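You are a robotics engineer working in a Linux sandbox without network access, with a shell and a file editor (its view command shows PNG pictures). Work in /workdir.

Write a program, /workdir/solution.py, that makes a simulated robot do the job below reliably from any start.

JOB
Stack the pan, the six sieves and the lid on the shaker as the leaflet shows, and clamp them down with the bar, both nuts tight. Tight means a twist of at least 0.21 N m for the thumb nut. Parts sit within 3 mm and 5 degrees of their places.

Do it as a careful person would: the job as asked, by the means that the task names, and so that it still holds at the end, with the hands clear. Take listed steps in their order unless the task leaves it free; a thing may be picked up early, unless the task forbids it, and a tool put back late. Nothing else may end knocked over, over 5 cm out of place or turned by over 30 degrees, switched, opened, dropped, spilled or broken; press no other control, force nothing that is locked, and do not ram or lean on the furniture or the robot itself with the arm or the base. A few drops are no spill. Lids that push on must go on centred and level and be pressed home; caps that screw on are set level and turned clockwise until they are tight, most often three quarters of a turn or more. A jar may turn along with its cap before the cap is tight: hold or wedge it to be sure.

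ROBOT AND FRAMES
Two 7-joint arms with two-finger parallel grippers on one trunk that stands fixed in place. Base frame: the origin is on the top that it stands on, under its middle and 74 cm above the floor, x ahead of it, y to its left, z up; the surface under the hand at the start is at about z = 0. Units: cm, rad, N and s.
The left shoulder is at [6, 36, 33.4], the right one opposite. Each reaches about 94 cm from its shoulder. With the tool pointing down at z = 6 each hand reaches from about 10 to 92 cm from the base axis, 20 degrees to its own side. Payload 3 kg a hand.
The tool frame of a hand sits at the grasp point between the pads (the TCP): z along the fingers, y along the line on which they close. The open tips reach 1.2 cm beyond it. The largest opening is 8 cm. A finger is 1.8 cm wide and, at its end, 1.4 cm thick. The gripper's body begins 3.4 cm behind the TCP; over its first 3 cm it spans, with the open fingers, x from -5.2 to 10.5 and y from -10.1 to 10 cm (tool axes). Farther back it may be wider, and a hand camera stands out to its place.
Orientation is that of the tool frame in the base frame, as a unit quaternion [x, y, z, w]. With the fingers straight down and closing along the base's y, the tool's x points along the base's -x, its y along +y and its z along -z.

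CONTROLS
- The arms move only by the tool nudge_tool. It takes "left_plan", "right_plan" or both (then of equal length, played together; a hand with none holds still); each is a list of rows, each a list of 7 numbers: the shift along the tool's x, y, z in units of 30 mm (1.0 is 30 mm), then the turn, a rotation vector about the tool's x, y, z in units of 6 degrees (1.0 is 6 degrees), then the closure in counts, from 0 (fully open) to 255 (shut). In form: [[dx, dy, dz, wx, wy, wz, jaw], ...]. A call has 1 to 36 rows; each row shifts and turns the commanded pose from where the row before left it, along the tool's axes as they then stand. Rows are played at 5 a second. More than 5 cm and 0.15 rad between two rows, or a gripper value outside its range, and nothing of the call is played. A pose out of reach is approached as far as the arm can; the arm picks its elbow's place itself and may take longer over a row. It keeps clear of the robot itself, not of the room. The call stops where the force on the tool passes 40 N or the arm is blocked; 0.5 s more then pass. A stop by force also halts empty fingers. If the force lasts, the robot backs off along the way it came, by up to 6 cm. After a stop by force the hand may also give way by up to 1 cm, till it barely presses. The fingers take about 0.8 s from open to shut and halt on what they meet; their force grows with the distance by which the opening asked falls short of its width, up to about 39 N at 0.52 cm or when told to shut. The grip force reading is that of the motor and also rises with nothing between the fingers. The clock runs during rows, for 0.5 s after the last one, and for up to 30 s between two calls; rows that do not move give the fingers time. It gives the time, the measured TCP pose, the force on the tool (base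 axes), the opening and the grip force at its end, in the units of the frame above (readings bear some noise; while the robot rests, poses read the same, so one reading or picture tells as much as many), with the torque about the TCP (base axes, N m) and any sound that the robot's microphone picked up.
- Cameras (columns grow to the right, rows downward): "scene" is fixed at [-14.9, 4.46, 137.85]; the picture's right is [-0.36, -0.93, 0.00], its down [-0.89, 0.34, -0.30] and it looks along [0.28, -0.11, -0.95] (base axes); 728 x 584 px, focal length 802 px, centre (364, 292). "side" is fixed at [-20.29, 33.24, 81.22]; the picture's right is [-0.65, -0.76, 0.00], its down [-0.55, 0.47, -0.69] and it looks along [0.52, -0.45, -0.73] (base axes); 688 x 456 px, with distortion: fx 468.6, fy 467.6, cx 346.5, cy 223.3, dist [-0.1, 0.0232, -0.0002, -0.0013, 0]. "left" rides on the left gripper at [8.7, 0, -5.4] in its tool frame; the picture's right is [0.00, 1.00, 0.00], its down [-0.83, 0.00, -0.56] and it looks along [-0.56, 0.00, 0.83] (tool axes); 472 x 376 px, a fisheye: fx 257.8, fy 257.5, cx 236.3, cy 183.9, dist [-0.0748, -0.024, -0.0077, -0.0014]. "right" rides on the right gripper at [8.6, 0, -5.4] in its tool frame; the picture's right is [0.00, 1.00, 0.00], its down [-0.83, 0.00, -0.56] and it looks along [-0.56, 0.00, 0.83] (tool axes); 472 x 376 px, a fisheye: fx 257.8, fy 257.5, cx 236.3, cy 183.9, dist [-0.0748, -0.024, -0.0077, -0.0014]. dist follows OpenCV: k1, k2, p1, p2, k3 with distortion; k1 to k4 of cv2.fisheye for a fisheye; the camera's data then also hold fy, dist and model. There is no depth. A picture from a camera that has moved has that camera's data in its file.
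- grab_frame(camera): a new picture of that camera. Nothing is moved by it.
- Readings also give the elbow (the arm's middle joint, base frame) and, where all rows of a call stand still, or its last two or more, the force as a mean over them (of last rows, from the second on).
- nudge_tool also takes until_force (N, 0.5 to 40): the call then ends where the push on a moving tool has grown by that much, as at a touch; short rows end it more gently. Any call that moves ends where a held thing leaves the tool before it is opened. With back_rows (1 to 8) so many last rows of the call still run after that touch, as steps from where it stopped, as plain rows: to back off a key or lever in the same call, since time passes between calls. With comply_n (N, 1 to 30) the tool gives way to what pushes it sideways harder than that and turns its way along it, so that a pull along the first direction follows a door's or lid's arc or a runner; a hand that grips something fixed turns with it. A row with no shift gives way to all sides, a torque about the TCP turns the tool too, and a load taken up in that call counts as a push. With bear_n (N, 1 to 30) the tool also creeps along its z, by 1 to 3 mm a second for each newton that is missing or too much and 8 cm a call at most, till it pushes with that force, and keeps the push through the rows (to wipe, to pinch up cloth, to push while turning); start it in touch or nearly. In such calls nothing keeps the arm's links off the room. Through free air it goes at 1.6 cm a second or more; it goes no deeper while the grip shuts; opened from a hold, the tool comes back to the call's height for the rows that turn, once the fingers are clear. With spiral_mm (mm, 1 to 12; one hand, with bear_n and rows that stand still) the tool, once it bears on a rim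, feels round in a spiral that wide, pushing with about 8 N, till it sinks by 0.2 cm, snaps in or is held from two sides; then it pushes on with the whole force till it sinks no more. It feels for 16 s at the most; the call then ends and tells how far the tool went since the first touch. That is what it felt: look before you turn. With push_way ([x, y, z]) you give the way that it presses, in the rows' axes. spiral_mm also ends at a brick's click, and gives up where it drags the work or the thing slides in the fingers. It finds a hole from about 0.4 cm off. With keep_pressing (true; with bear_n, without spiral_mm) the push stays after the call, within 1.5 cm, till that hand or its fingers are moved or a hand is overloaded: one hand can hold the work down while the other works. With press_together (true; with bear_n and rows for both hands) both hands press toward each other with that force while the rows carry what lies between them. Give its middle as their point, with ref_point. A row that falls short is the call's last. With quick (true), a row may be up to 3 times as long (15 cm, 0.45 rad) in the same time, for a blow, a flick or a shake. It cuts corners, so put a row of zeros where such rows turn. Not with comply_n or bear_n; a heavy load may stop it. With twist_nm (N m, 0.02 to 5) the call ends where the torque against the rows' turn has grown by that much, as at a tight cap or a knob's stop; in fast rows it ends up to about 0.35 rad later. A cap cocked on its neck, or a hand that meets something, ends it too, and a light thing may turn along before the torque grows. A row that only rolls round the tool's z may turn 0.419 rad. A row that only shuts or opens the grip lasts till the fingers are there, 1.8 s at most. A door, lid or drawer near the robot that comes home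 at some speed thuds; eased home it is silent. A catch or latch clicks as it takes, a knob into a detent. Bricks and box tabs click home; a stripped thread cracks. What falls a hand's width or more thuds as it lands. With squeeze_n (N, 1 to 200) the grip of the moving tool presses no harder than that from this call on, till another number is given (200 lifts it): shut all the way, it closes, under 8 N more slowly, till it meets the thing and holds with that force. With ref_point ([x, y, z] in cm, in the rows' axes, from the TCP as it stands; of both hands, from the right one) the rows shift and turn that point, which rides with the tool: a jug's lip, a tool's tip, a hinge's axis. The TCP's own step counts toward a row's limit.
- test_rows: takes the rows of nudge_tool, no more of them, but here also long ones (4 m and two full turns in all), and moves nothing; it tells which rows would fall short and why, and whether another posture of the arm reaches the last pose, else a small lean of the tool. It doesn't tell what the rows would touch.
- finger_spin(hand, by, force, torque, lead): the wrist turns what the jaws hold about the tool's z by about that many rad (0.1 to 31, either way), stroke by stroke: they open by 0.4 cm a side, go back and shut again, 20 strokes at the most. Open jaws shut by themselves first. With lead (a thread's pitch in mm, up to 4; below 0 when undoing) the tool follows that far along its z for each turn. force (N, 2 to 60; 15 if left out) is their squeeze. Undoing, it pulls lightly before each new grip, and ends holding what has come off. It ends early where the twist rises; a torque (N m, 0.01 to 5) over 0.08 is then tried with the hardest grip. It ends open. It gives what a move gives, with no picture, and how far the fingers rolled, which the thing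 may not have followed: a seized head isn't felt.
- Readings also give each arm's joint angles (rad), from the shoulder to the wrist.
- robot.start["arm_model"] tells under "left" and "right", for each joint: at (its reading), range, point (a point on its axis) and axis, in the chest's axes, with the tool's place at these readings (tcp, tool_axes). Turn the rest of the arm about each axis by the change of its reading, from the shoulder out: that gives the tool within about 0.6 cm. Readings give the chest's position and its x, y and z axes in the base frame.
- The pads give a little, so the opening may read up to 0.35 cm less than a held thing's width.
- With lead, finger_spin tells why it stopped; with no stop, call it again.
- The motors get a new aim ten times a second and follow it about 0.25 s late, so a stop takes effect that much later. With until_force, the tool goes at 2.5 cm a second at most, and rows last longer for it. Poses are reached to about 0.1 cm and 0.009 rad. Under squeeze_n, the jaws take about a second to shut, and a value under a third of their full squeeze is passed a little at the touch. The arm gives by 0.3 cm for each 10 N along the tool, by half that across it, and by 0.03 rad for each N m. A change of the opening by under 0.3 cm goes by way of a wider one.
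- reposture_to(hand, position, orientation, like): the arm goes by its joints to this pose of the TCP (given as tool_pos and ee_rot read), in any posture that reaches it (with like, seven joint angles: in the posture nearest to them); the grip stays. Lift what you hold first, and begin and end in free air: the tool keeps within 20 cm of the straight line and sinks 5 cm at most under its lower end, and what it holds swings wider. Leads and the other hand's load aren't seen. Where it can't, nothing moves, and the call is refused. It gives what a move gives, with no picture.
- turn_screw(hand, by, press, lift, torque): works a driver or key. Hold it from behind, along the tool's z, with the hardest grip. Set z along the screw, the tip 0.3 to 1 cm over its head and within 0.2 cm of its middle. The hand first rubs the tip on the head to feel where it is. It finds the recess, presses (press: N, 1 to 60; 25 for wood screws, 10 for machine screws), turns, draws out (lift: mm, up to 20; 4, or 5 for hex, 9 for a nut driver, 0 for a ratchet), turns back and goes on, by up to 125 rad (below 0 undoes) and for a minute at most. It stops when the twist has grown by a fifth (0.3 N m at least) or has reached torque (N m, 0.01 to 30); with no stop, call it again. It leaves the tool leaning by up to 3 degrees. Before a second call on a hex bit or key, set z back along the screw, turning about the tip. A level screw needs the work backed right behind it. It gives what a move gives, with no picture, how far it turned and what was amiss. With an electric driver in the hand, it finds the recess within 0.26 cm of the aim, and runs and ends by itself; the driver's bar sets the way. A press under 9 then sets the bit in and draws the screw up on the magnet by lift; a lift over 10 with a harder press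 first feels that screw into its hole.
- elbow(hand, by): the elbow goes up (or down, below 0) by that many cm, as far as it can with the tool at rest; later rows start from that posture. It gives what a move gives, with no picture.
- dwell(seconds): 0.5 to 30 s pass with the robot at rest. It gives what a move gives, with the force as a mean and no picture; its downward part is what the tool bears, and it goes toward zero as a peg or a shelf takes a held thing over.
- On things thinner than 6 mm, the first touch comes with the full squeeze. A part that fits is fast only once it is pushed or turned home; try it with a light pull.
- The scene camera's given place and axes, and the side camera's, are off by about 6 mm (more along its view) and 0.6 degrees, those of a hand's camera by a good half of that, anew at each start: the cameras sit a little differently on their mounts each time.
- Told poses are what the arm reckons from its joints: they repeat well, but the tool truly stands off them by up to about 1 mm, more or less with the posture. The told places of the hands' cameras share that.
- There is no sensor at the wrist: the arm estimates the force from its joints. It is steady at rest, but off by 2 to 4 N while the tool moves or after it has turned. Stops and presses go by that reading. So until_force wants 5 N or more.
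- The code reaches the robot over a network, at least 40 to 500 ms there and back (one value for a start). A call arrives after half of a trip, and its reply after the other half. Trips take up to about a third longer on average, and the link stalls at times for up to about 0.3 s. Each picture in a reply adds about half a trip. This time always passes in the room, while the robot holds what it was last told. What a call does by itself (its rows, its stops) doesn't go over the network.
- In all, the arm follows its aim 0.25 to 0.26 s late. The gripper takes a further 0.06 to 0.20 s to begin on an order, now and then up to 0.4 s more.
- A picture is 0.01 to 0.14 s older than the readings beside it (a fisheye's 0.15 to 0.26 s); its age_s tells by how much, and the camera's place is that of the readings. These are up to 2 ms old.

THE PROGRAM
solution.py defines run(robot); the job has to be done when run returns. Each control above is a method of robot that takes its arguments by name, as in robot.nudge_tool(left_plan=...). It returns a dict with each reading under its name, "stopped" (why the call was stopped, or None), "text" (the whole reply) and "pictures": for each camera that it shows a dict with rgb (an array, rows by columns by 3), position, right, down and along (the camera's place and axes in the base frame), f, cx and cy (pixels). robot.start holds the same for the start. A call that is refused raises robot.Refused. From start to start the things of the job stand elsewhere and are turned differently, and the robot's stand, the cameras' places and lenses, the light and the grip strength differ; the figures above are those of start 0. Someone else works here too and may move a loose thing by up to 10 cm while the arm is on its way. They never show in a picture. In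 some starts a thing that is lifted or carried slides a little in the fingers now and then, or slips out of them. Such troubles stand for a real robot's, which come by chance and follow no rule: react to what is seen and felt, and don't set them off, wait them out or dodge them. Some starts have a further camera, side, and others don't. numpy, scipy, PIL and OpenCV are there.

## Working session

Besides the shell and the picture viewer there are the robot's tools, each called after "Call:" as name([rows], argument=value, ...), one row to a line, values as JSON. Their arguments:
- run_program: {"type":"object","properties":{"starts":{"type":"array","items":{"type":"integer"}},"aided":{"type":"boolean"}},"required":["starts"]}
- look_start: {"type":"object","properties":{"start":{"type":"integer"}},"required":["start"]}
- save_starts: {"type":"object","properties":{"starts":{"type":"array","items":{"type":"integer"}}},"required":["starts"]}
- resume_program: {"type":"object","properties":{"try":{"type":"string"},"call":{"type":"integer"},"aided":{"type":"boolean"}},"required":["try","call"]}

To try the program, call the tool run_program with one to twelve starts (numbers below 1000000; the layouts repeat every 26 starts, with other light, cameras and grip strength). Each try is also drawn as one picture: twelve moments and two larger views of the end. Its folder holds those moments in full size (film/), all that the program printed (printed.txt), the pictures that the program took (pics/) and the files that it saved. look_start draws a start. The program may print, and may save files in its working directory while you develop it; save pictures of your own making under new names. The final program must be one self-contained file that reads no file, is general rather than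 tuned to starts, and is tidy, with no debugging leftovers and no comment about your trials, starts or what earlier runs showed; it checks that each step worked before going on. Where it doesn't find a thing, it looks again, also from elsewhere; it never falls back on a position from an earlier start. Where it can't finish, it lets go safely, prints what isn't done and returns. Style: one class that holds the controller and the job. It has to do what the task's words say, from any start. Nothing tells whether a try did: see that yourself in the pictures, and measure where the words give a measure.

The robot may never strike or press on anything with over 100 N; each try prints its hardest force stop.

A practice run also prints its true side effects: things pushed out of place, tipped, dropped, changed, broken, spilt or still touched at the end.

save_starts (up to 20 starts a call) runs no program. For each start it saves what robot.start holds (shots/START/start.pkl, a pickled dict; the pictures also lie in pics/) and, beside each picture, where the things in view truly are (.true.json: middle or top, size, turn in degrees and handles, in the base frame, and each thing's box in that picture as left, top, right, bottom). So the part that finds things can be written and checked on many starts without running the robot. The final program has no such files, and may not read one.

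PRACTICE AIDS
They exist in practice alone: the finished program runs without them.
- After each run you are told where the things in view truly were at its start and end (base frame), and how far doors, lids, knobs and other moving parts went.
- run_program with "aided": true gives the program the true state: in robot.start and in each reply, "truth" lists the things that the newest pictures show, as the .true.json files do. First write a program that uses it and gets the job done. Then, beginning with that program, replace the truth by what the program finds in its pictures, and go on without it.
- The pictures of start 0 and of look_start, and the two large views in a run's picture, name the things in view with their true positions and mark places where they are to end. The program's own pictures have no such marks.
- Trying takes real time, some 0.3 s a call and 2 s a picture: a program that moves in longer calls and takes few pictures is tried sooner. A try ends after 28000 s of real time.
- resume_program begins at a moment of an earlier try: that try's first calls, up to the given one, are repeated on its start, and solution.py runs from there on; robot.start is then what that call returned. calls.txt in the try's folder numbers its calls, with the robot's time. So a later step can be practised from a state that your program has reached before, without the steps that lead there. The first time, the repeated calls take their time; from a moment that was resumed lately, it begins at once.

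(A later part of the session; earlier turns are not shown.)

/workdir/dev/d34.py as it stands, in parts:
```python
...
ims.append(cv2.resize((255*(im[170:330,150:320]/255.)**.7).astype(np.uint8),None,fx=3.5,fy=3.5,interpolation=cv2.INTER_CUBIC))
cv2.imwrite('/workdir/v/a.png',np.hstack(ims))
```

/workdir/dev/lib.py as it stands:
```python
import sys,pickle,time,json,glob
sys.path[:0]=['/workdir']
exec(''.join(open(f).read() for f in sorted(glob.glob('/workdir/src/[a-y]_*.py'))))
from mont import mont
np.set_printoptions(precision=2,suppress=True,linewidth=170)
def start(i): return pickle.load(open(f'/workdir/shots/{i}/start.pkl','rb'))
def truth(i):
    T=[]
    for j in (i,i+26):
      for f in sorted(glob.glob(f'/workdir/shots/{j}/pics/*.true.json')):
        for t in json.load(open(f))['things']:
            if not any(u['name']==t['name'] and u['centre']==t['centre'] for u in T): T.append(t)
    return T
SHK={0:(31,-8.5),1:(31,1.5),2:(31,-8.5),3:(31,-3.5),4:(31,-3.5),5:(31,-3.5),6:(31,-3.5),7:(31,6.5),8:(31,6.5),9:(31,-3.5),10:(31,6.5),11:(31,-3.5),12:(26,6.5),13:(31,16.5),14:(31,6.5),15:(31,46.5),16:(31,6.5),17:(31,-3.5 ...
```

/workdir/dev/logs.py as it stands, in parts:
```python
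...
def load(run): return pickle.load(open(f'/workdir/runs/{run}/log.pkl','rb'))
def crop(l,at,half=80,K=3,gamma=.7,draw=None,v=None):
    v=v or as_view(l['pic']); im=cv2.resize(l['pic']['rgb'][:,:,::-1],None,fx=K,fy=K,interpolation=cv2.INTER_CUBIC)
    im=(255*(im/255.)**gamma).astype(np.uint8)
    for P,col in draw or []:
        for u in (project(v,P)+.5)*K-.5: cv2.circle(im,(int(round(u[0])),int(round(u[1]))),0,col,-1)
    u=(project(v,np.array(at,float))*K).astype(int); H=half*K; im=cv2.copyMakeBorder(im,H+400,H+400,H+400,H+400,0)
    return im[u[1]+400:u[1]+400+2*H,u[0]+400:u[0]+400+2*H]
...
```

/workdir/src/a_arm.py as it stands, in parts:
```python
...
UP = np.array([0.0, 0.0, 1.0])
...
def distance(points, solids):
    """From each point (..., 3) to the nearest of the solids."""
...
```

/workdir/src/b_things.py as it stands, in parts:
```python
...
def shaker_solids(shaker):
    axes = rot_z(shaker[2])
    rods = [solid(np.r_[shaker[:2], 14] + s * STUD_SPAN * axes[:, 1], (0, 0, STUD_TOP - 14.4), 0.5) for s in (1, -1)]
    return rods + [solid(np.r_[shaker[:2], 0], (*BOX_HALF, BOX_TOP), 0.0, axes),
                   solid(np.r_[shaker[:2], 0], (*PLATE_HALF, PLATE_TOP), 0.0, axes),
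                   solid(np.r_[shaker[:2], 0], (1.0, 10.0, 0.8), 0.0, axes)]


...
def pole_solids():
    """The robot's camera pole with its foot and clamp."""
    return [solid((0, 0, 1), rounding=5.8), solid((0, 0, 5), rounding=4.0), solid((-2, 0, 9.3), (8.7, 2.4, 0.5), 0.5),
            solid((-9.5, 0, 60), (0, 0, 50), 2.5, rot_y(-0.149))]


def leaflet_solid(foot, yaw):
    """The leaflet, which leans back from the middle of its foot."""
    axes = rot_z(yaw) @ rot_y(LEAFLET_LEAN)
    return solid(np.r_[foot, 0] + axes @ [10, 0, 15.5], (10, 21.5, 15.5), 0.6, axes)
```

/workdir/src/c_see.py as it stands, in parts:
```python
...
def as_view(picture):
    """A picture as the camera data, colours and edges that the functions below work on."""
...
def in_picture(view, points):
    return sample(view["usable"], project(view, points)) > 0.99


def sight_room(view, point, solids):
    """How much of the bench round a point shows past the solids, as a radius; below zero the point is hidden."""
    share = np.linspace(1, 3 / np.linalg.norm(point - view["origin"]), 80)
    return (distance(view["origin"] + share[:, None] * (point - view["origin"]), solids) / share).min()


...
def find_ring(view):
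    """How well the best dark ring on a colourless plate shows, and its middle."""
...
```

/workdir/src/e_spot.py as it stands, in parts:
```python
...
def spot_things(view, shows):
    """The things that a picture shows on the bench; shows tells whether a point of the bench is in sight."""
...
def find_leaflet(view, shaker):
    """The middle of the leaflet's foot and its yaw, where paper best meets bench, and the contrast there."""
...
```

Call:
run_program(starts=[203,205,206,227,228,233,209,211,213,217,222,224])

```text
start 203: the program ran to its end; ended at 1235 s after 532 calls; force stops 0; side effects: none; picture: runs/054_start203/film.png
truly, at the start (base frame, cm): catch pan middle [15.6, 22.0, 1.4], turned 100.0 degrees; purple sieve middle [36.9, 43.3, 1.3], turned -175.0 degrees; blue sieve middle [11.4, 58.0, 1.3], turned 20.0 degrees; green sieve middle [30.7, 9.3, 1.3], turned -110.0 degrees; yellow sieve middle [46.4, 36.5, 1.3], turned -93.0 degrees; orange sieve middle [24.5, 42.1, 1.3], turned -38.0 degrees; red sieve middle [46.4, 15.8, 1.3], turned -42.0 degrees; sieve lid middle [32.0, -8.1, 1.6], turned -34.0 degrees; clamp bar middle [43.1, 55.9, 1.8], turned 125.0 degrees; thumb nut middle [32.9, 1.9, 0.9], turned 165.0 degrees; thumb nut middle [46.9, 0.5, 0.9], turned 143.0 degrees; bar rest middle [44.6, 49.7, 0.7], turned -89.0 degrees; leaflet middle [62.4, 27.2, 13.3], turned -91.0 degrees
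truly, at the end (base frame, cm): catch pan middle [31.1, 26.5, 6.8], turned -28.0 degrees; purple sieve middle [31.0, 26.5, 8.9], turned 124.0 degrees; blue sieve middle [31.0, 26.5, 10.9], turned -56.0 degrees; green sieve middle [31.1, 26.6, 12.9], turned -59.0 degrees; yellow sieve middle [31.0, 26.5, 14.9], turned 3.0 degrees; orange sieve middle [31.0, 26.5, 16.9], turned 102.0 degrees; red sieve middle [31.0, 26.4, 18.9], turned 0.0 degrees; sieve lid middle [30.9, 26.3, 21.4], turned -46.0 degrees; clamp bar middle [31.1, 26.5, 21.9], turned -90.0 degrees; thumb nut middle [31.0, 20.3, 23.8], turned -88.0 degrees; thumb nut middle [31.0, 32.7, 23.1], turned 16.0 degrees
The sieve slipped out of the left hand.
Stopped: the nut does not sit right on the shaker. Not done: nut.

start 205: the program ran to its end; ended at 945 s after 348 calls; force stops 0; side effects: none; picture: runs/054_start205/film.png
truly, at the start (base frame, cm): catch pan middle [17.3, -8.1, 1.4], turned -43.0 degrees; purple sieve middle [15.0, 5.7, 1.3], turned -48.0 degrees; blue sieve middle [44.6, 4.0, 1.3], turned -18.0 degrees; green sieve middle [39.8, -21.5, 1.3], turned 84.0 degrees; yellow sieve middle [34.4, 25.9, 1.3], turned 86.0 degrees; orange sieve middle [31.7, 16.2, 1.3], turned -30.0 degrees; red sieve middle [20.7, -18.7, 1.3], turned 161.0 degrees; sieve lid middle [36.6, -30.9, 1.6], turned 78.0 degrees; clamp bar middle [43.5, 17.4, 2.0], turned -94.0 degrees; thumb nut middle [22.0, -40.1, 0.9], turned 41.0 degrees; thumb nut middle [42.7, -13.3, 0.9], turned 143.0 degrees; leaflet middle [61.8, -10.9, 13.3], turned -90.0 degrees; bar rest middle [43.5, 17.4, 0.7], turned -94.0 degrees; iron powder tin middle [65.0, -48.5, 4.5], turned -96.0 degrees
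truly, at the end (base frame, cm): catch pan middle [31.1, -3.5, 6.8], turned -168.0 degrees; purple sieve middle [31.1, -3.5, 8.9], turned -24.0 degrees; blue sieve middle [31.1, -3.4, 10.9], turned -24.0 degrees; green sieve middle [31.1, -3.4, 12.9], turned 33.0 degrees; yellow sieve middle [31.0, -3.4, 14.9], turned 20.0 degrees; orange sieve middle [31.0, -3.5, 16.9], turned -21.0 degrees; red sieve middle [30.9, -3.5, 18.9], turned -88.0 degrees; sieve lid middle [30.9, -3.5, 21.2], turned 99.0 degrees; clamp bar middle [31.0, -3.5, 21.5], turned -90.0 degrees; thumb nut middle [31.0, -9.7, 23.0], turned -8.0 degrees; thumb nut middle [31.0, 2.7, 23.0], turned 8.0 degrees
The stack is built and clamped.

start 206: the program ran to its end; ended at 1244 s after 460 calls; force stops 0; side effects: none; picture: runs/054_start206/film.png
truly, at the start (base frame, cm): catch pan middle [10.2, -14.3, 1.4], turned -52.0 degrees; purple sieve middle [22.4, 13.5, 1.3], turned -148.0 degrees; blue sieve middle [35.3, 28.2, 1.3], turned -81.0 degrees; green sieve middle [22.5, -28.4, 1.3], turned 80.0 degrees; yellow sieve middle [45.2, -1.5, 1.3], turned 57.0 degrees; orange sieve middle [17.9, -0.6, 1.3], turned -127.0 degrees; red sieve middle [43.7, -37.0, 1.3], turned 20.0 degrees; sieve lid middle [20.1, -14.8, 1.6], turned -8.0 degrees; clamp bar middle [45.3, 15.5, 2.0], turned -82.0 degrees; thumb nut middle [35.1, -32.2, 0.9], turned 47.0 degrees; thumb nut middle [45.2, -11.2, 0.9], turned -48.0 degrees; leaflet middle [60.7, -14.3, 13.3], turned -90.0 degrees; bar rest middle [45.3, 15.5, 0.7], turned -82.0 degrees
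truly, at the end (base frame, cm): catch pan middle [31.0, -8.5, 6.8], turned 68.0 degrees; purple sieve middle [31.1, -8.5, 8.9], turned 147.0 degrees; blue sieve middle [31.1, -8.5, 10.9], turned -131.0 degrees; green sieve middle [31.2, -8.4, 12.9], turned 119.0 degrees; yellow sieve middle [31.2, -8.4, 14.9], turned 33.0 degrees; orange sieve middle [31.1, -8.4, 16.9], turned -135.0 degrees; red sieve middle [31.1, -8.4, 18.9], turned 74.0 degrees; sieve lid middle [31.1, -8.4, 21.2], turned -62.0 degrees; clamp bar middle [31.0, -8.5, 21.5], turned -90.0 degrees; thumb nut middle [31.0, -2.3, 23.0], turned 10.0 degrees; thumb nut middle [31.0, -14.7, 23.0], turned -142.0 degrees
The stack is built and clamped.

start 227: the program ran to its end; ended at 1246 s after 425 calls; force stops 0; side effects: none; picture: runs/054_start227/film.png
truly, at the start (base frame, cm): catch pan middle [22.4, -31.2, 1.4], turned 19.0 degrees; purple sieve middle [43.6, 0.8, 1.3], turned 155.0 degrees; blue sieve middle [20.9, 22.3, 1.3], turned 132.0 degrees; green sieve middle [14.8, -21.2, 1.3], turned -45.0 degrees; yellow sieve middle [28.7, 45.9, 1.3], turned 124.0 degrees; orange sieve middle [30.9, 30.9, 1.3], turned -116.0 degrees; red sieve middle [31.9, -13.8, 1.3], turned -11.0 degrees; sieve lid middle [18.5, 4.6, 1.6], turned 103.0 degrees; clamp bar middle [55.0, 36.3, 0.6], turned -21.0 degrees; thumb nut middle [10.7, -3.0, 0.9], turned -169.0 degrees; thumb nut middle [44.6, -16.2, 0.9], turned 114.0 degrees; leaflet middle [60.2, 3.6, 13.3], turned -88.0 degrees; iron powder tin middle [65.0, -38.5, 4.5], turned -96.0 degrees
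truly, at the end (base frame, cm): catch pan middle [30.9, 6.5, 6.8], turned 92.0 degrees; purple sieve middle [30.9, 6.4, 8.9], turned 135.0 degrees; blue sieve middle [31.0, 6.4, 10.9], turned 92.0 degrees; green sieve middle [31.0, 6.5, 12.9], turned 25.0 degrees; yellow sieve middle [31.0, 6.6, 14.9], turned -95.0 degrees; orange sieve middle [30.9, 6.6, 16.9], turned -77.0 degrees; red sieve middle [30.9, 6.7, 18.9], turned -17.0 degrees; sieve lid middle [30.9, 6.6, 21.1], turned 172.0 degrees; clamp bar middle [31.0, 6.5, 21.5], turned -90.0 degrees; thumb nut middle [31.0, 0.3, 23.0], turned -34.0 degrees; thumb nut middle [31.0, 12.7, 23.0], turned 104.0 degrees
The nut slipped out of the left hand.
The stack is built and clamped.

start 228: the program ran to its end; ended at 1011 s after 364 calls; force stops 0; side effects: none; picture: runs/054_start228/film.png
truly, at the start (base frame, cm): catch pan middle [29.2, -34.0, 1.4], turned 120.0 degrees; purple sieve middle [24.7, 38.2, 1.3], turned -124.0 degrees; blue sieve middle [44.5, 12.3, 1.3], turned 77.0 degrees; green sieve middle [16.6, 3.3, 1.3], turned 164.0 degrees; yellow sieve middle [27.8, 26.3, 1.3], turned -180.0 degrees; orange sieve middle [16.0, 16.1, 1.3], turned 148.0 degrees; red sieve middle [25.9, -15.5, 1.3], turned -65.0 degrees; sieve lid middle [35.3, -9.5, 1.6], turned -68.0 degrees; clamp bar middle [40.1, 28.9, 2.0], turned -54.0 degrees; thumb nut middle [45.8, -9.1, 0.9], turned 39.0 degrees; thumb nut middle [39.4, -18.3, 0.9], turned -122.0 degrees; leaflet middle [61.9, 1.6, 13.3], turned -89.0 degrees; bar rest middle [40.1, 28.9, 0.7], turned -54.0 degrees
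truly, at the end (base frame, cm): catch pan middle [31.1, 6.5, 6.8], turned -176.0 degrees; purple sieve middle [31.0, 6.5, 8.9], turned -28.0 degrees; blue sieve middle [31.0, 6.5, 10.9], turned 166.0 degrees; green sieve middle [30.9, 6.5, 12.9], turned 67.0 degrees; yellow sieve middle [30.8, 6.5, 14.9], turned -171.0 degrees; orange sieve middle [30.9, 6.6, 16.9], turned 82.0 degrees; red sieve middle [30.9, 6.6, 18.9], turned -14.0 degrees; sieve lid middle [30.9, 6.5, 21.1], turned -88.0 degrees; clamp bar middle [30.9, 6.4, 21.5], turned -90.0 degrees; thumb nut middle [31.0, 0.3, 23.0], turned 50.0 degrees; thumb nut middle [31.0, 12.7, 23.0], turned -140.0 degrees
The stack is built and clamped.

start 233: the program ran to its end; ended at 757 s after 384 calls; force stops 0; side effects: none; picture: runs/054_start233/film.png
truly, at the start (base frame, cm): catch pan middle [21.0, -12.7, 1.4], turned -78.0 degrees; purple sieve middle [39.2, -0.9, 1.3], turned 169.0 degrees; blue sieve middle [10.8, 15.2, 1.3], turned 160.0 degrees; green sieve middle [13.4, -25.1, 1.3], turned -16.0 degrees; yellow sieve middle [21.7, 19.7, 1.3], turned -51.0 degrees; orange sieve middle [11.8, -1.5, 1.3], turned -146.0 degrees; red sieve middle [40.3, -37.0, 1.3], turned 143.0 degrees; sieve lid middle [36.1, -10.3, 1.6], turned 51.0 degrees; clamp bar middle [28.3, 41.7, 1.4], turned -88.0 degrees; thumb nut middle [21.4, -32.9, 0.9], turned -103.0 degrees; thumb nut middle [22.3, -20.2, 0.9], turned -125.0 degrees; leaflet middle [56.5, 3.3, 13.3], turned -90.0 degrees
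truly, at the end (base frame, cm): catch pan middle [26.0, 1.6, 6.8], turned -129.0 degrees; purple sieve middle [26.0, 1.6, 8.9], turned 134.0 degrees; blue sieve middle [26.1, 1.6, 10.9], turned 111.0 degrees; green sieve middle [26.1, 1.7, 12.9], turned -35.0 degrees; yellow sieve middle [26.1, 1.6, 14.9], turned -60.0 degrees; orange sieve middle [26.1, 1.7, 16.9], turned -67.0 degrees; red sieve middle [26.1, 1.7, 18.9], turned -133.0 degrees; sieve lid middle [36.1, -10.3, 1.6], turned 51.0 degrees; clamp bar middle [28.3, 41.7, 1.4], turned -88.0 degrees; thumb nut middle [21.4, -32.9, 0.9], turned -103.0 degrees; thumb nut middle [22.3, -20.2, 0.9], turned -125.0 degrees
Stopped: the lid was not found within reach. Not done: lid, bar, nut, nut.

start 209: the program ran to its end; ended at 930 s after 377 calls; force stops 0; side effects: none; picture: runs/054_start209/film.png
truly, at the start (base frame, cm): catch pan middle [51.0, -36.3, 1.4], turned 79.0 degrees; purple sieve middle [45.9, 12.0, 1.3], turned 39.0 degrees; blue sieve middle [13.6, 19.3, 1.3], turned 89.0 degrees; green sieve middle [29.0, -23.2, 1.3], turned -138.0 degrees; yellow sieve middle [27.1, 20.6, 1.3], turned 132.0 degrees; orange sieve middle [43.1, 41.9, 1.3], turned -170.0 degrees; red sieve middle [39.4, -15.3, 1.3], turned 179.0 degrees; sieve lid middle [44.6, 1.4, 1.6], turned -88.0 degrees; clamp bar middle [12.7, 4.2, 0.6], turned -70.0 degrees; thumb nut middle [29.4, -15.2, 0.9], turned -119.0 degrees; thumb nut middle [46.7, -24.3, 0.9], turned -78.0 degrees; leaflet middle [61.9, 1.5, 13.3], turned -90.0 degrees; bar rest middle [43.0, 25.0, 0.7], turned -90.0 degrees; iron powder tin middle [65.0, -43.5, 4.5], turned -96.0 degrees
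truly, at the end (base frame, cm): catch pan middle [31.0, 1.6, 6.8], turned -152.0 degrees; purple sieve middle [31.1, 1.6, 8.9], turned 123.0 degrees; blue sieve middle [31.0, 1.7, 10.9], turned -82.0 degrees; green sieve middle [31.0, 1.6, 12.9], turned -88.0 degrees; yellow sieve middle [31.0, 1.6, 14.9], turned 141.0 degrees; orange sieve middle [31.0, 1.6, 16.9], turned 91.0 degrees; red sieve middle [31.1, 1.7, 18.9], turned 97.0 degrees; sieve lid middle [31.0, 1.6, 21.2], turned -19.0 degrees; clamp bar middle [31.0, 1.5, 21.5], turned 90.0 degrees; thumb nut middle [31.0, -4.7, 23.0], turned -170.0 degrees; thumb nut middle [31.0, 7.7, 23.0], turned -52.0 degrees
The stack is built and clamped.

start 211: the program ran to its end; ended at 1027 s after 359 calls; force stops 0; side effects: none; picture: runs/054_start211/film.png
truly, at the start (base frame, cm): catch pan middle [28.7, -29.4, 1.4], turned 22.0 degrees; purple sieve middle [17.2, 9.0, 1.3], turned -44.0 degrees; blue sieve middle [27.0, 31.1, 1.3], turned 97.0 degrees; green sieve middle [44.3, -38.2, 1.3], turned 101.0 degrees; yellow sieve middle [44.6, 9.3, 1.3], turned -92.0 degrees; orange sieve middle [27.8, 21.1, 1.3], turned 76.0 degrees; red sieve middle [45.1, -16.9, 1.3], turned 66.0 degrees; sieve lid middle [17.5, -22.1, 1.6], turned 105.0 degrees; clamp bar middle [41.8, 35.7, 0.6], turned 151.0 degrees; thumb nut middle [18.7, -8.8, 0.9], turned -78.0 degrees; thumb nut middle [43.4, -4.7, 0.9], turned -52.0 degrees; leaflet middle [61.5, -11.2, 13.3], turned -87.0 degrees; bar rest middle [43.0, 20.0, 0.7], turned -90.0 degrees
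truly, at the end (base frame, cm): catch pan middle [31.0, -3.5, 6.8], turned -105.0 degrees; purple sieve middle [31.0, -3.4, 8.9], turned 10.0 degrees; blue sieve middle [31.0, -3.5, 10.9], turned 103.0 degrees; green sieve middle [31.0, -3.4, 12.9], turned -178.0 degrees; yellow sieve middle [31.0, -3.4, 14.9], turned -27.0 degrees; orange sieve middle [31.0, -3.4, 16.9], turned 70.0 degrees; red sieve middle [31.0, -3.4, 18.9], turned 119.0 degrees; sieve lid middle [31.1, -3.4, 21.1], turned 141.0 degrees; clamp bar middle [31.0, -3.5, 21.5], turned 90.0 degrees; thumb nut middle [31.0, 2.7, 23.0], turned -83.0 degrees; thumb nut middle [31.0, -9.7, 23.0], turned -45.0 degrees
The bar slipped out of the left hand.
The stack is built and clamped.

start 213: the program ran to its end; ended at 1105 s after 426 calls; force stops 0; side effects: none; picture: runs/054_start213/film.png
truly, at the start (base frame, cm): catch pan middle [25.3, -27.3, 1.4], turned 83.0 degrees; purple sieve middle [32.4, 14.3, 1.3], turned 77.0 degrees; blue sieve middle [30.0, 24.7, 1.3], turned -3.0 degrees; green sieve middle [44.6, -11.6, 1.3], turned 64.0 degrees; yellow sieve middle [42.3, 29.0, 1.3], turned -31.0 degrees; orange sieve middle [17.2, 18.2, 1.3], turned 91.0 degrees; red sieve middle [11.8, 1.3, 1.3], turned 36.0 degrees; sieve lid middle [42.7, -39.0, 1.6], turned -23.0 degrees; clamp bar middle [46.5, 6.2, 1.8], turned -88.0 degrees; thumb nut middle [40.2, 1.6, 0.9], turned -112.0 degrees; thumb nut middle [46.1, -23.3, 0.9], turned 136.0 degrees; leaflet middle [61.7, -0.9, 13.3], turned -91.0 degrees; bar rest middle [44.8, 12.5, 0.7], turned -98.0 degrees
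truly, at the end (base frame, cm): catch pan middle [31.0, -3.4, 6.8], turned 89.0 degrees; purple sieve middle [31.0, -3.4, 8.9], turned 92.0 degrees; blue sieve middle [31.0, -3.3, 10.9], turned -2.0 degrees; green sieve middle [31.0, -3.4, 12.9], turned 180.0 degrees; yellow sieve middle [30.9, -3.3, 14.9], turned -97.0 degrees; orange sieve middle [30.8, -3.3, 16.9], turned 14.0 degrees; red sieve middle [30.8, -3.3, 18.9], turned -115.0 degrees; sieve lid middle [30.9, -3.3, 21.2], turned 89.0 degrees; clamp bar middle [31.0, -3.4, 21.5], turned -90.0 degrees; thumb nut middle [31.0, 2.7, 23.0], turned -153.0 degrees; thumb nut middle [31.0, -9.7, 23.0], turned 104.0 degrees
The sieve slipped out of the left hand.
The stack is built and clamped.

start 217: the program ran to its end; ended at 1091 s after 418 calls; force stops 0; side effects: none; picture: runs/054_start217/film.png
truly, at the start (base frame, cm): catch pan middle [53.9, -30.9, 1.4], turned -73.0 degrees; purple sieve middle [13.4, 8.7, 1.3], turned -52.0 degrees; blue sieve middle [24.0, 35.0, 1.3], turned -169.0 degrees; green sieve middle [43.8, -17.3, 1.3], turned -38.0 degrees; yellow sieve middle [16.2, 21.1, 1.3], turned -54.0 degrees; orange sieve middle [33.2, 17.3, 1.3], turned -35.0 degrees; red sieve middle [35.0, -27.3, 1.3], turned -129.0 degrees; sieve lid middle [43.2, -3.9, 1.6], turned 89.0 degrees; clamp bar middle [44.2, 28.0, 0.6], turned -9.0 degrees; thumb nut middle [15.3, -6.1, 0.9], turned -83.0 degrees; thumb nut middle [32.6, -18.8, 0.9], turned -51.0 degrees; leaflet middle [60.5, -0.7, 13.3], turned -92.0 degrees
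truly, at the end (base frame, cm): catch pan middle [31.0, -3.5, 6.8], turned -65.0 degrees; purple sieve middle [30.9, -3.5, 8.9], turned -121.0 degrees; blue sieve middle [30.9, -3.5, 10.9], turned 157.0 degrees; green sieve middle [30.8, -3.5, 12.9], turned 31.0 degrees; yellow sieve middle [30.9, -3.5, 14.9], turned 141.0 degrees; orange sieve middle [31.0, -3.5, 16.9], turned -59.0 degrees; red sieve middle [31.0, -3.5, 18.9], turned -93.0 degrees; sieve lid middle [31.1, -3.6, 21.1], turned 64.0 degrees; clamp bar middle [31.1, -3.6, 21.5], turned -90.0 degrees; thumb nut middle [31.0, -9.7, 23.0], turned -74.0 degrees; thumb nut middle [31.0, 2.7, 23.0], turned 4.0 degrees
The stack is built and clamped.

start 222: the program ran to its end; ended at 1504 s after 559 calls; force stops 0; side effects: none; picture: runs/054_start222/film.png
truly, at the start (base frame, cm): catch pan middle [12.7, -21.6, 1.4], turned -123.0 degrees; purple sieve middle [15.6, 26.9, 1.3], turned -165.0 degrees; blue sieve middle [25.3, 34.0, 1.3], turned -69.0 degrees; green sieve middle [11.6, -3.8, 1.3], turned 10.0 degrees; yellow sieve middle [12.1, 9.9, 1.3], turned -94.0 degrees; orange sieve middle [42.1, 14.4, 1.3], turned -130.0 degrees; red sieve middle [40.5, -5.6, 1.3], turned 96.0 degrees; sieve lid middle [31.4, -13.0, 1.6], turned -138.0 degrees; clamp bar middle [34.5, 44.2, 0.6], turned 164.0 degrees; thumb nut middle [50.4, -13.1, 0.9], turned 127.0 degrees; thumb nut middle [55.9, -11.6, 0.9], turned 96.0 degrees; leaflet middle [59.8, 15.4, 13.3], turned -87.0 degrees; iron powder tin middle [65.0, -38.5, 4.5], turned -96.0 degrees
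truly, at the end (base frame, cm): catch pan middle [30.9, 6.5, 6.8], turned -103.0 degrees; purple sieve middle [30.9, 6.5, 8.9], turned -60.0 degrees; blue sieve middle [30.9, 6.6, 10.9], turned -60.0 degrees; green sieve middle [31.0, 6.6, 12.9], turned -20.0 degrees; yellow sieve middle [31.0, 6.6, 14.9], turned 110.0 degrees; orange sieve middle [31.0, 6.6, 16.9], turned -29.0 degrees; red sieve middle [31.0, 6.5, 18.9], turned 68.0 degrees; sieve lid middle [30.9, 6.5, 21.2], turned -159.0 degrees; clamp bar middle [30.9, 6.4, 21.5], turned 90.0 degrees; thumb nut middle [31.0, 12.7, 23.0], turned 139.0 degrees; thumb nut middle [31.0, 0.3, 23.0], turned 96.0 degrees
The sieve slipped out of the right hand.
The sieve slipped out of the left hand.
The sieve slipped out of the right hand.
The stack is built and clamped.

start 224: the program ran to its end; ended at 1030 s after 388 calls; force stops 1, the hardest at 40 N; side effects: none; picture: runs/054_start224/film.png
truly, at the start (base frame, cm): catch pan middle [15.0, 6.2, 1.4], turned -128.0 degrees; purple sieve middle [29.5, 23.6, 1.3], turned -91.0 degrees; blue sieve middle [13.3, 15.8, 1.3], turned -74.0 degrees; green sieve middle [16.0, -11.0, 1.3], turned 62.0 degrees; yellow sieve middle [44.7, 15.4, 1.3], turned 28.0 degrees; orange sieve middle [18.3, 27.5, 1.3], turned 75.0 degrees; red sieve middle [43.4, -8.8, 1.3], turned 35.0 degrees; sieve lid middle [43.7, -24.7, 1.6], turned 3.0 degrees; clamp bar middle [27.3, 44.3, 0.6], turned 154.0 degrees; thumb nut middle [23.2, -11.5, 0.9], turned 86.0 degrees; thumb nut middle [33.1, -18.1, 0.9], turned 146.0 degrees; leaflet middle [61.1, 11.8, 13.3], turned -88.0 degrees; bar rest middle [43.0, 30.0, 0.7], turned -90.0 degrees;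 iron powder tin middle [65.0, -38.5, 4.5], turned -96.0 degrees
truly, at the end (base frame, cm): catch pan middle [31.0, 6.5, 6.8], turned -167.0 degrees; purple sieve middle [31.1, 6.4, 8.9], turned -95.0 degrees; blue sieve middle [31.1, 6.4, 10.9], turned -68.0 degrees; green sieve middle [31.1, 6.4, 12.9], turned 8.0 degrees; yellow sieve middle [31.1, 6.5, 14.9], turned -11.0 degrees; orange sieve middle [31.1, 6.5, 16.9], turned 61.0 degrees; red sieve middle [31.1, 6.5, 18.9], turned 89.0 degrees; sieve lid middle [31.0, 6.5, 21.2], turned 42.0 degrees; clamp bar middle [31.1, 6.5, 21.5], turned 90.0 degrees; thumb nut middle [31.0, 0.3, 23.0], turned 67.0 degrees; thumb nut middle [31.0, 12.7, 23.0], turned 141.0 degrees
The stack is built and clamped.
```

```bash
cd /workdir/dev; ls ../runs/054_start233/pics/*.png | wc -l; cat ../runs/054_start233/pics/$(ls ../runs/054_start233/pics | grep json | sed -n 8p); cat > raw.py <<'E'
from logs import *
from PIL import Image
def pics(run):
    out=[]
    for f in sorted(glob.glob(f'/workdir/runs/{run}/pics/*.png')):
        j=json.load(open(f[:-3]+'json')); j=j.get('camera',j) if isinstance(j.get('camera'),dict) else j
        j['rgb']=np.array(Image.open(f).convert('RGB')); out.append((f.split('/')[-1][:-4],j))
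    return out
E
cat > d35.py <<'E'
from raw import *
at=np.array([36.1,-10.3,0]); ims=[]
for n,p in pics('054_start233'):
    v=as_view(p)
    if n.startswith('000') or not in_picture(v,at[None]+UP).all(): continue
    b=np.linalg.norm(at-v['origin'])**2/(100*v['origin'][2])
    if b>1.3 and v['model']=='fisheye': continue
    F=spot_things(v,lambda a:np.linalg.norm(a[:2]-at[:2])<3)
    print(n,round(b,2),[(f['shape'],f['at'][:2].round(1).tolist(),round(f['match'],2)) for f in F],'fix',round(distance(at[None],shaker_solids(np.array([26,1.5,0])))[0],1))
    ims.append(cv2.putText(crop(dict(pic=p),at,half=40,K=2,v=v).copy(),n,(2,14),0,.5,(0,255,255)))
ims=ims[:40]; ims+=[ims[0]*0]*(-len(ims)%10)
cv2.imwrite('/workdir/v/a.png',np.vstack([np.hstack(ims[i:i+10]) for i in range(0,len(ims),10)]))
E
python d35.py
```

```text
102
{"position": [44.67, 1.22, 37.44], "right": [0.0006, -1.0, -0.0027], "down": [-0.8288, -0.002, 0.5594], "along": [-0.5595, 0.0019, -0.8288], "f": 257.8, "cx": 236.3, "cy": 183.9, "fy": 257.5, "dist": [-0.0748, -0.024, -0.0077, -0.0014], "model": "fisheye", "age_s": 0.235}004_scene 1.33 [('lid', [35.9, -10.6], 0.76)] fix 4.5
008_left 0.64 [('lid', [35.7, -10.9], 0.63)] fix 4.5
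012_left 0.38 [('lid', [36.7, -10.1], 0.91)] fix 4.5
014_left 0.43 [('lid', [36.4, -9.5], 0.84)] fix 4.5
016_left 0.58 [('lid', [35.6, -9.5], 0.83)] fix 4.5
020_left 0.48 [('lid', [35.6, -10.4], 0.7)] fix 4.5
022_left 0.5 [] fix 4.5
030_right 0.56 [('lid', [36.4, -10.3], 0.64)] fix 4.5
033_right 0.41 [('lid', [36.3, -10.3], 0.75)] fix 4.5
035_right 0.39 [('lid', [36.2, -10.5], 0.67)] fix 4.5
038_right 0.59 [('lid', [36.4, -10.8], 0.66)] fix 4.5
043_right 0.36 [('lid', [36.6, -10.5], 0.58)] fix 4.5
045_right 0.32 [('lid', [36.6, -10.5], 0.52)] fix 4.5
054_left 0.45 [('lid', [35.6, -10.4], 0.78)] fix 4.5
056_left 0.37 [('lid', [35.4, -10.3], 0.57)] fix 4.5
066_left 0.39 [('lid', [35.7, -9.7], 0.76)] fix 4.5
075_left 0.39 [('lid', [35.7, -9.7], 0.74)] fix 4.5
087_right 0.17 [] fix 4.5
091_right 0.4 [('lid', [36.2, -10.4], 0.75)] fix 4.5
094_right 0.48 [('lid', [36.3, -11.1], 0.62)] fix 4.5
101_left 0.47 [('lid', [36.0, -10.4], 0.86)] fix 4.5
103_left 0.41 [('lid', [36.0, -10.0], 0.63)] fix 4.5
115_left 0.48 [] fix 4.5
130_left 0.48 [('lid', [35.5, -10.1], 0.65)] fix 4.5
133_scene 1.33 [('lid', [35.9, -10.6], 0.76)] fix 4.5
134_left 1.14 [('lid', [35.9, -10.9], 0.72)] fix 4.5
135_right 0.95 [('lid', [36.3, -9.9], 0.67)] fix 4.5
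182_left 0.42 [('lid', [36.4, -10.0], 0.76)] fix 4.5
191_left 0.37 [('lid', [36.0, -10.1], 0.87)] fix 4.5
193_left 0.19 [] fix 4.5
202_left 0.49 [] fix 4.5
210_left 0.49 [] fix 4.5
258_right 0.47 [('lid', [36.2, -10.3], 0.74)] fix 4.5
266_right 0.46 [('lid', [36.0, -9.9], 0.69)] fix 4.5
269_right 0.41 [] fix 4.5
289_right 0.66 [('lid', [36.0, -9.6], 0.67)] fix 4.5
291_right 0.9 [] fix 4.5
311_right 0.32 [('lid', [35.9, -10.0], 0.56)] fix 4.5
313_right 0.32 [('lid', [35.9, -10.0], 0.56)] fix 4.5
315_right 0.32 [('lid', [35.9, -10.0], 0.55)] fix 4.5
317_right 0.32 [('lid', [35.9, -10.0], 0.54)] fix 4.5
320_right 0.32 [('lid', [35.9, -10.0], 0.55)] fix 4.5
323_scene 1.33 [('lid', [35.9, -10.6], 0.78)] fix 4.5
324_left 1.14 [('nut', [36.0, -10.9], 0.66)] fix 4.5
325_right 0.95 [('lid', [36.3, -9.9], 0.67)] fix 4.5
328_right 0.51 [('nut', [36.9, -10.8], 0.64)] fix 4.5
330_right 0.43 [('lid', [36.1, -10.2], 0.67)] fix 4.5
332_right 0.49 [('lid', [35.9, -10.0], 0.71)] fix 4.5
337_right 0.45 [('pan', [36.6, -10.0], 0.66)] fix 4.5
339_right 0.4 [] fix 4.5
349_right 0.8 [('lid', [36.2, -9.8], 0.59)] fix 4.5
351_right 0.97 [('lid', [36.0, -9.4], 0.55)] fix 4.5
362_right 0.25 [('lid', [35.9, -10.0], 0.39)] fix 4.5
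375_left 0.3 [('lid', [36.3, -10.1], 0.78)] fix 4.5
381_right 0.24 [('lid', [35.7, -10.2], 0.44)] fix 4.5
383_right 0.24 [('lid', [35.7, -10.3], 0.39)] fix 4.5
385_right 0.25 [('lid', [35.8, -10.5], 0.4)] fix 4.5
388_scene 1.33 [('lid', [35.9, -10.6], 0.77)] fix 4.5
389_left 1.14 [('lid', [35.9, -10.9], 0.64)] fix 4.5
390_right 0.95 [('lid', [36.3, -9.8], 0.69)] fix 4.5
393_right 0.24 [('lid', [35.7, -10.4], 0.39)] fix 4.5
395_right 0.24 [('lid', [35.7, -10.2], 0.43)] fix 4.5
398_right 0.51 [('lid', [36.7, -10.7], 0.6)] fix 4.5
400_right 0.43 [('lid', [36.0, -10.2], 0.68)] fix 4.5
402_right 0.49 [('lid', [35.9, -9.9], 0.69)] fix 4.5
407_right 0.45 [('lid', [36.1, -10.9], 0.67)] fix 4.5
409_right 0.4 [] fix 4.5
418_right 0.8 [('lid', [36.2, -9.8], 0.62)] fix 4.5
421_right 0.97 [('lid', [35.9, -9.5], 0.55)] fix 4.5
```

View /workdir/v/a.png

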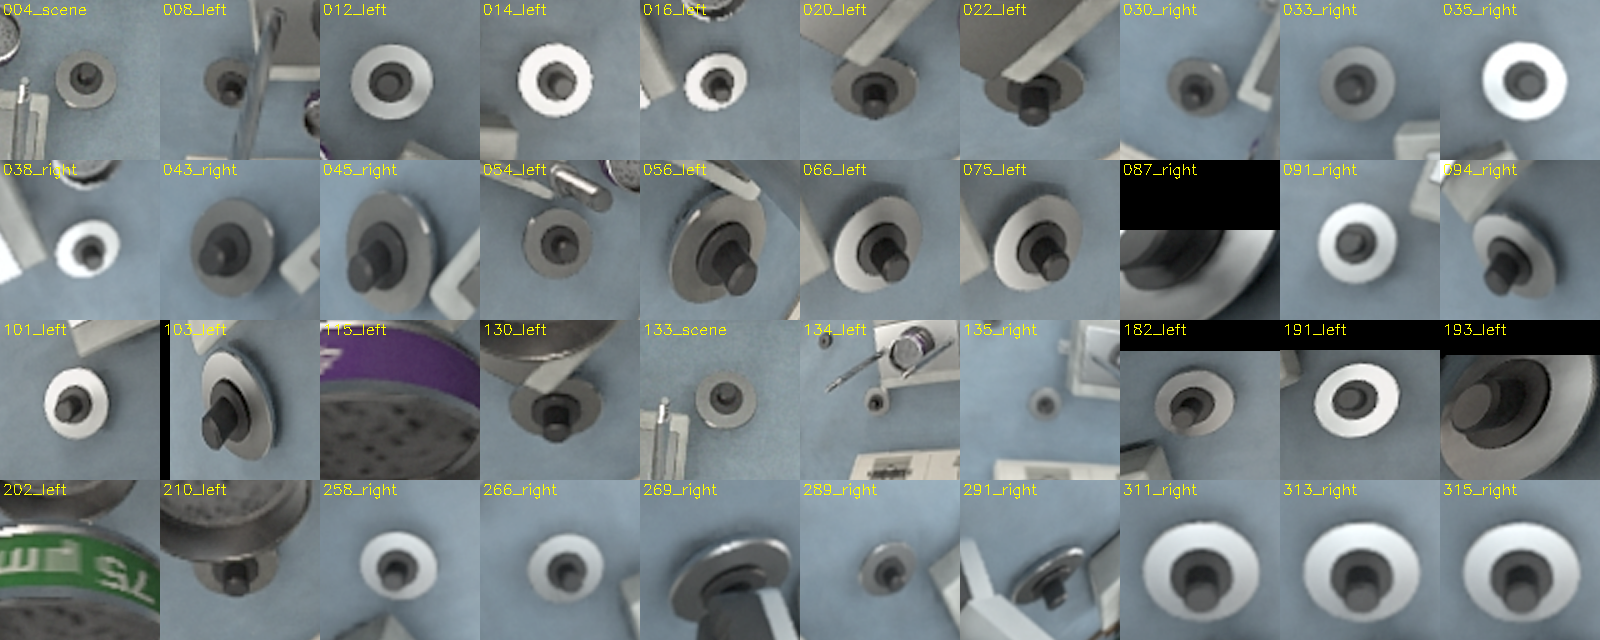

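```bash
cd /workdir/dev; cat > d36.py <<'E'
from raw import *
import sys
at=np.array([36.1,-10.3,0]); P=pics('054_start233'); part=int(sys.argv[1])
v=as_view(dict(P)['004_scene']); c,ring=find_ring(v); foot,cc=find_leaflet(v,np.r_[ring,0]); 
if part==0: print('ring',ring,c,'leaflet',foot,cc)
fx=pole_solids()+shaker_solids(np.array([26,1.5,0]))+[leaflet_solid(foot[:2],foot[2])]
for n,p in P[part::2]:
    v=as_view(p)
    if n.startswith('000') or int(n[:3])>321: continue
    blur=lambda a: np.linalg.norm(a-v['origin'])**2/(100*v['origin'][2]) if v['model']=='fisheye' else .6
    F=spot_things(v,lambda a:np.linalg.norm(a[:2]-at[:2])<16 and blur(a)<1.3 and distance(a*[1,1,0],fx)>.8 and sight_room(v,a,fx)>0)
    F=[f for f in F if not (f['shape']=='lid' and np.linalg.norm(f['at']-at)<1.5) and np.linalg.norm(f['at'][:2]-[39.2,-.9])>1.5 and np.linalg.norm(f['at'][:2]-[21,-12.7])>1.5]
    if F: print(n,[(f['shape'],f['at'].round(1).tolist(),round(f['match'],2)) for f in F])
E
(python d36.py 0 > o0.txt & python d36.py 1 > o1.txt; wait); cat o0.txt o1.txt | sort; grep -n "REACH fetch" -A0 ../runs/052_start207/moves.txt | cut -c1-200; grep SHAKER ../runs/052_start207/moves.txt | cut -c1-100
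```

```text
014_left [('nut', [22.7, -19.1, 0.0], 0.92)]
191_left [('pan', [40.0, -22.2, 0.0], 0.74)]
193_left [('sieve', [40.1, -22.2, 0.0], 0.62), ('nut', [22.6, -19.8, 0.0], 0.77)]
266_right [('pan', [40.2, -22.3, 0.0], 0.63)]
269_right [('pan', [40.0, -22.1, 0.0], 0.59)]
ring [25.75  1.25] 0.682548999786377 leaflet [46.75  3.25  0.  ] 0.7416778826154768
65:REACH fetch ('left', array([ 20.98, -12.73,   2.9 ]), 'lean', 0, True, array([ 0.,  0., 28.]), np.float64(7.0)) cpu 0.6
--
102:REACH fetch ('right', array([39.14, -0.99,  2.1 ]), 'lean', 0, True, array([ 0.,  0., 28.]), np.float64(7.2)) cpu 0.6
--
138:REACH fetch ('right', array([10.77, 15.39,  2.1 ]), 'lean', 0, True, array([ 9.66, -2.59, 14.  ]), np.float64(4.0)) cpu 0.8
--
177:REACH fetch ('left', array([ 13.27, -25.17,   2.1 ]), 'lean', 30, False, array([ 1.74,  9.85, 14.  ]), np.float64(4.7)) cpu 0.8
--
206:REACH fetch ('left', array([ 39.93, -22.52,   2.1 ]), 'lean', 0, True, array([ 0.,  0., 28.]), np.float64(2.7)) cpu 0.3
--
240:REACH fetch ('right', array([21.67, 19.68,  2.1 ]), 'lean', 0, True, array([ 6.36, -6.36,  9.  ]), np.float64(5.2)) cpu 0.7
--
277:REACH fetch ('right', array([11.58, -1.62,  2.1 ]), 'lean', 11, False, array([ 0.,  0., 28.]), np.float64(5.3)) cpu 1.1
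--
306:REACH fetch ('right', array([ 39.93, -22.52,   2.1 ]), 'lean', 0, True, array([ 0.,  0., 28.]), np.float64(2.4)) cpu 0.3
--
338:REACH fetch ('right', array([ 40.44, -37.04,   2.1 ]), 'lean', 0, True, array([ 0.,  0., 28.]), np.float64(2.2)) cpu 0.6
--
370:REACH fetch ('right', array([ 36.18, -10.24,   2.8 ]), 'lean', 0, True, array([ 0.,  0., 28.]), np.float64(2.1)) cpu 0.4
--
402:REACH fetch ('right', array([28.41, 40.07,  2.37]), 'lean', 30, False, array([  0.26, -10.  ,  14.  ]), np.float64(4.2)) cpu 1.9
--
429:REACH fetch ('right', array([ 35.93, -18.52,   1.45]), 'lean', 0, True, array([ 0.,  0., 28.]), np.float64(2.0)) cpu 0.2
--
463:REACH fetch ('left', array([ 22.27, -20.36,   1.6 ]), 'lean', 0, True, array([10.,  0., 14.]), np.float64(4.4)) cpu 0.5
--
510:REACH fetch ('left', array([ 21.44, -32.74,   1.9 ]), 'lean', 15, False, array([ 8.66,  5.  , 14.  ]), np.float64(3.2)) cpu 0.4
--
537:REACH fetch ('left', array([ 35.93, -18.52,   1.6 ]), 'lean', 0, True, array([ 0.,  0., 28.]), np.float64(2.7)) cpu 0.2
SHAKER None {'left': array([25.98,  1.47, -0.  ]), 'right': array([25.98,  1.48,  0.  ])} {'left': a
```

```bash
cd /workdir/dev; ls ../runs/054_start203/pics/*.png | xargs -n1 basename | tr '\n' ' '; cat > d37.py <<'E'
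from raw import *
at=np.array([31,26.5,19.6]); ims=[]
for n,p in pics('054_start203'):
    v=as_view(p); o=v['origin']
    if v['model']=='fisheye' and int(n[:3])>280 and np.hypot(*(o-at)[:2])<17 and o[2]<40 and o[2]>26:
        ims.append(cv2.putText(cv2.resize(p['rgb'][:,:,::-1],None,fx=.85,fy=.85).copy(),n,(2,14),0,.5,(0,255,255)))
ims=ims[:12]; ims+=[ims[0]*0]*(-len(ims)%4)
cv2.imwrite('/workdir/v/b.png',np.vstack([np.hstack(ims[i:i+4]) for i in range(0,len(ims),4)]))
E
python d37.py
```

```text
000_left.png 000_right.png 000_scene.png 000_side.png 003_scene.png 007_left.png 009_left.png 013_left.png 015_left.png 019_left.png 021_left.png 027_right.png 030_right.png 032_right.png 035_right.png 043_right.png 053_right.png 066_left.png 069_left.png 079_left.png 087_left.png 091_left.png 094_left.png 103_left.png 111_left.png 117_left.png 119_left.png 129_left.png 137_left.png 143_right.png 145_right.png 154_right.png 168_right.png 175_left.png 177_left.png 185_left.png 196_right.png 199_right.png 207_right.png 215_right.png 223_left.png 225_left.png 233_left.png 240_scene.png 243_left.png 245_left.png 247_left.png 253_right.png 255_right.png 264_right.png 274_right.png 278_right.png 280_right.png 289_right.png 325_right.png 329_right.png 331_right.png 339_right.png 369_right.png 375_left.png 377_left.png 387_left.png 400_left.png 406_right.png 409_right.png 417_right.png 457_right.png 462_right.png 464_right.png 472_right.png 495_right.png 501_right.png 529_right.png 536_right.png 558_right.png 564_right.png 580_right.png 
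```

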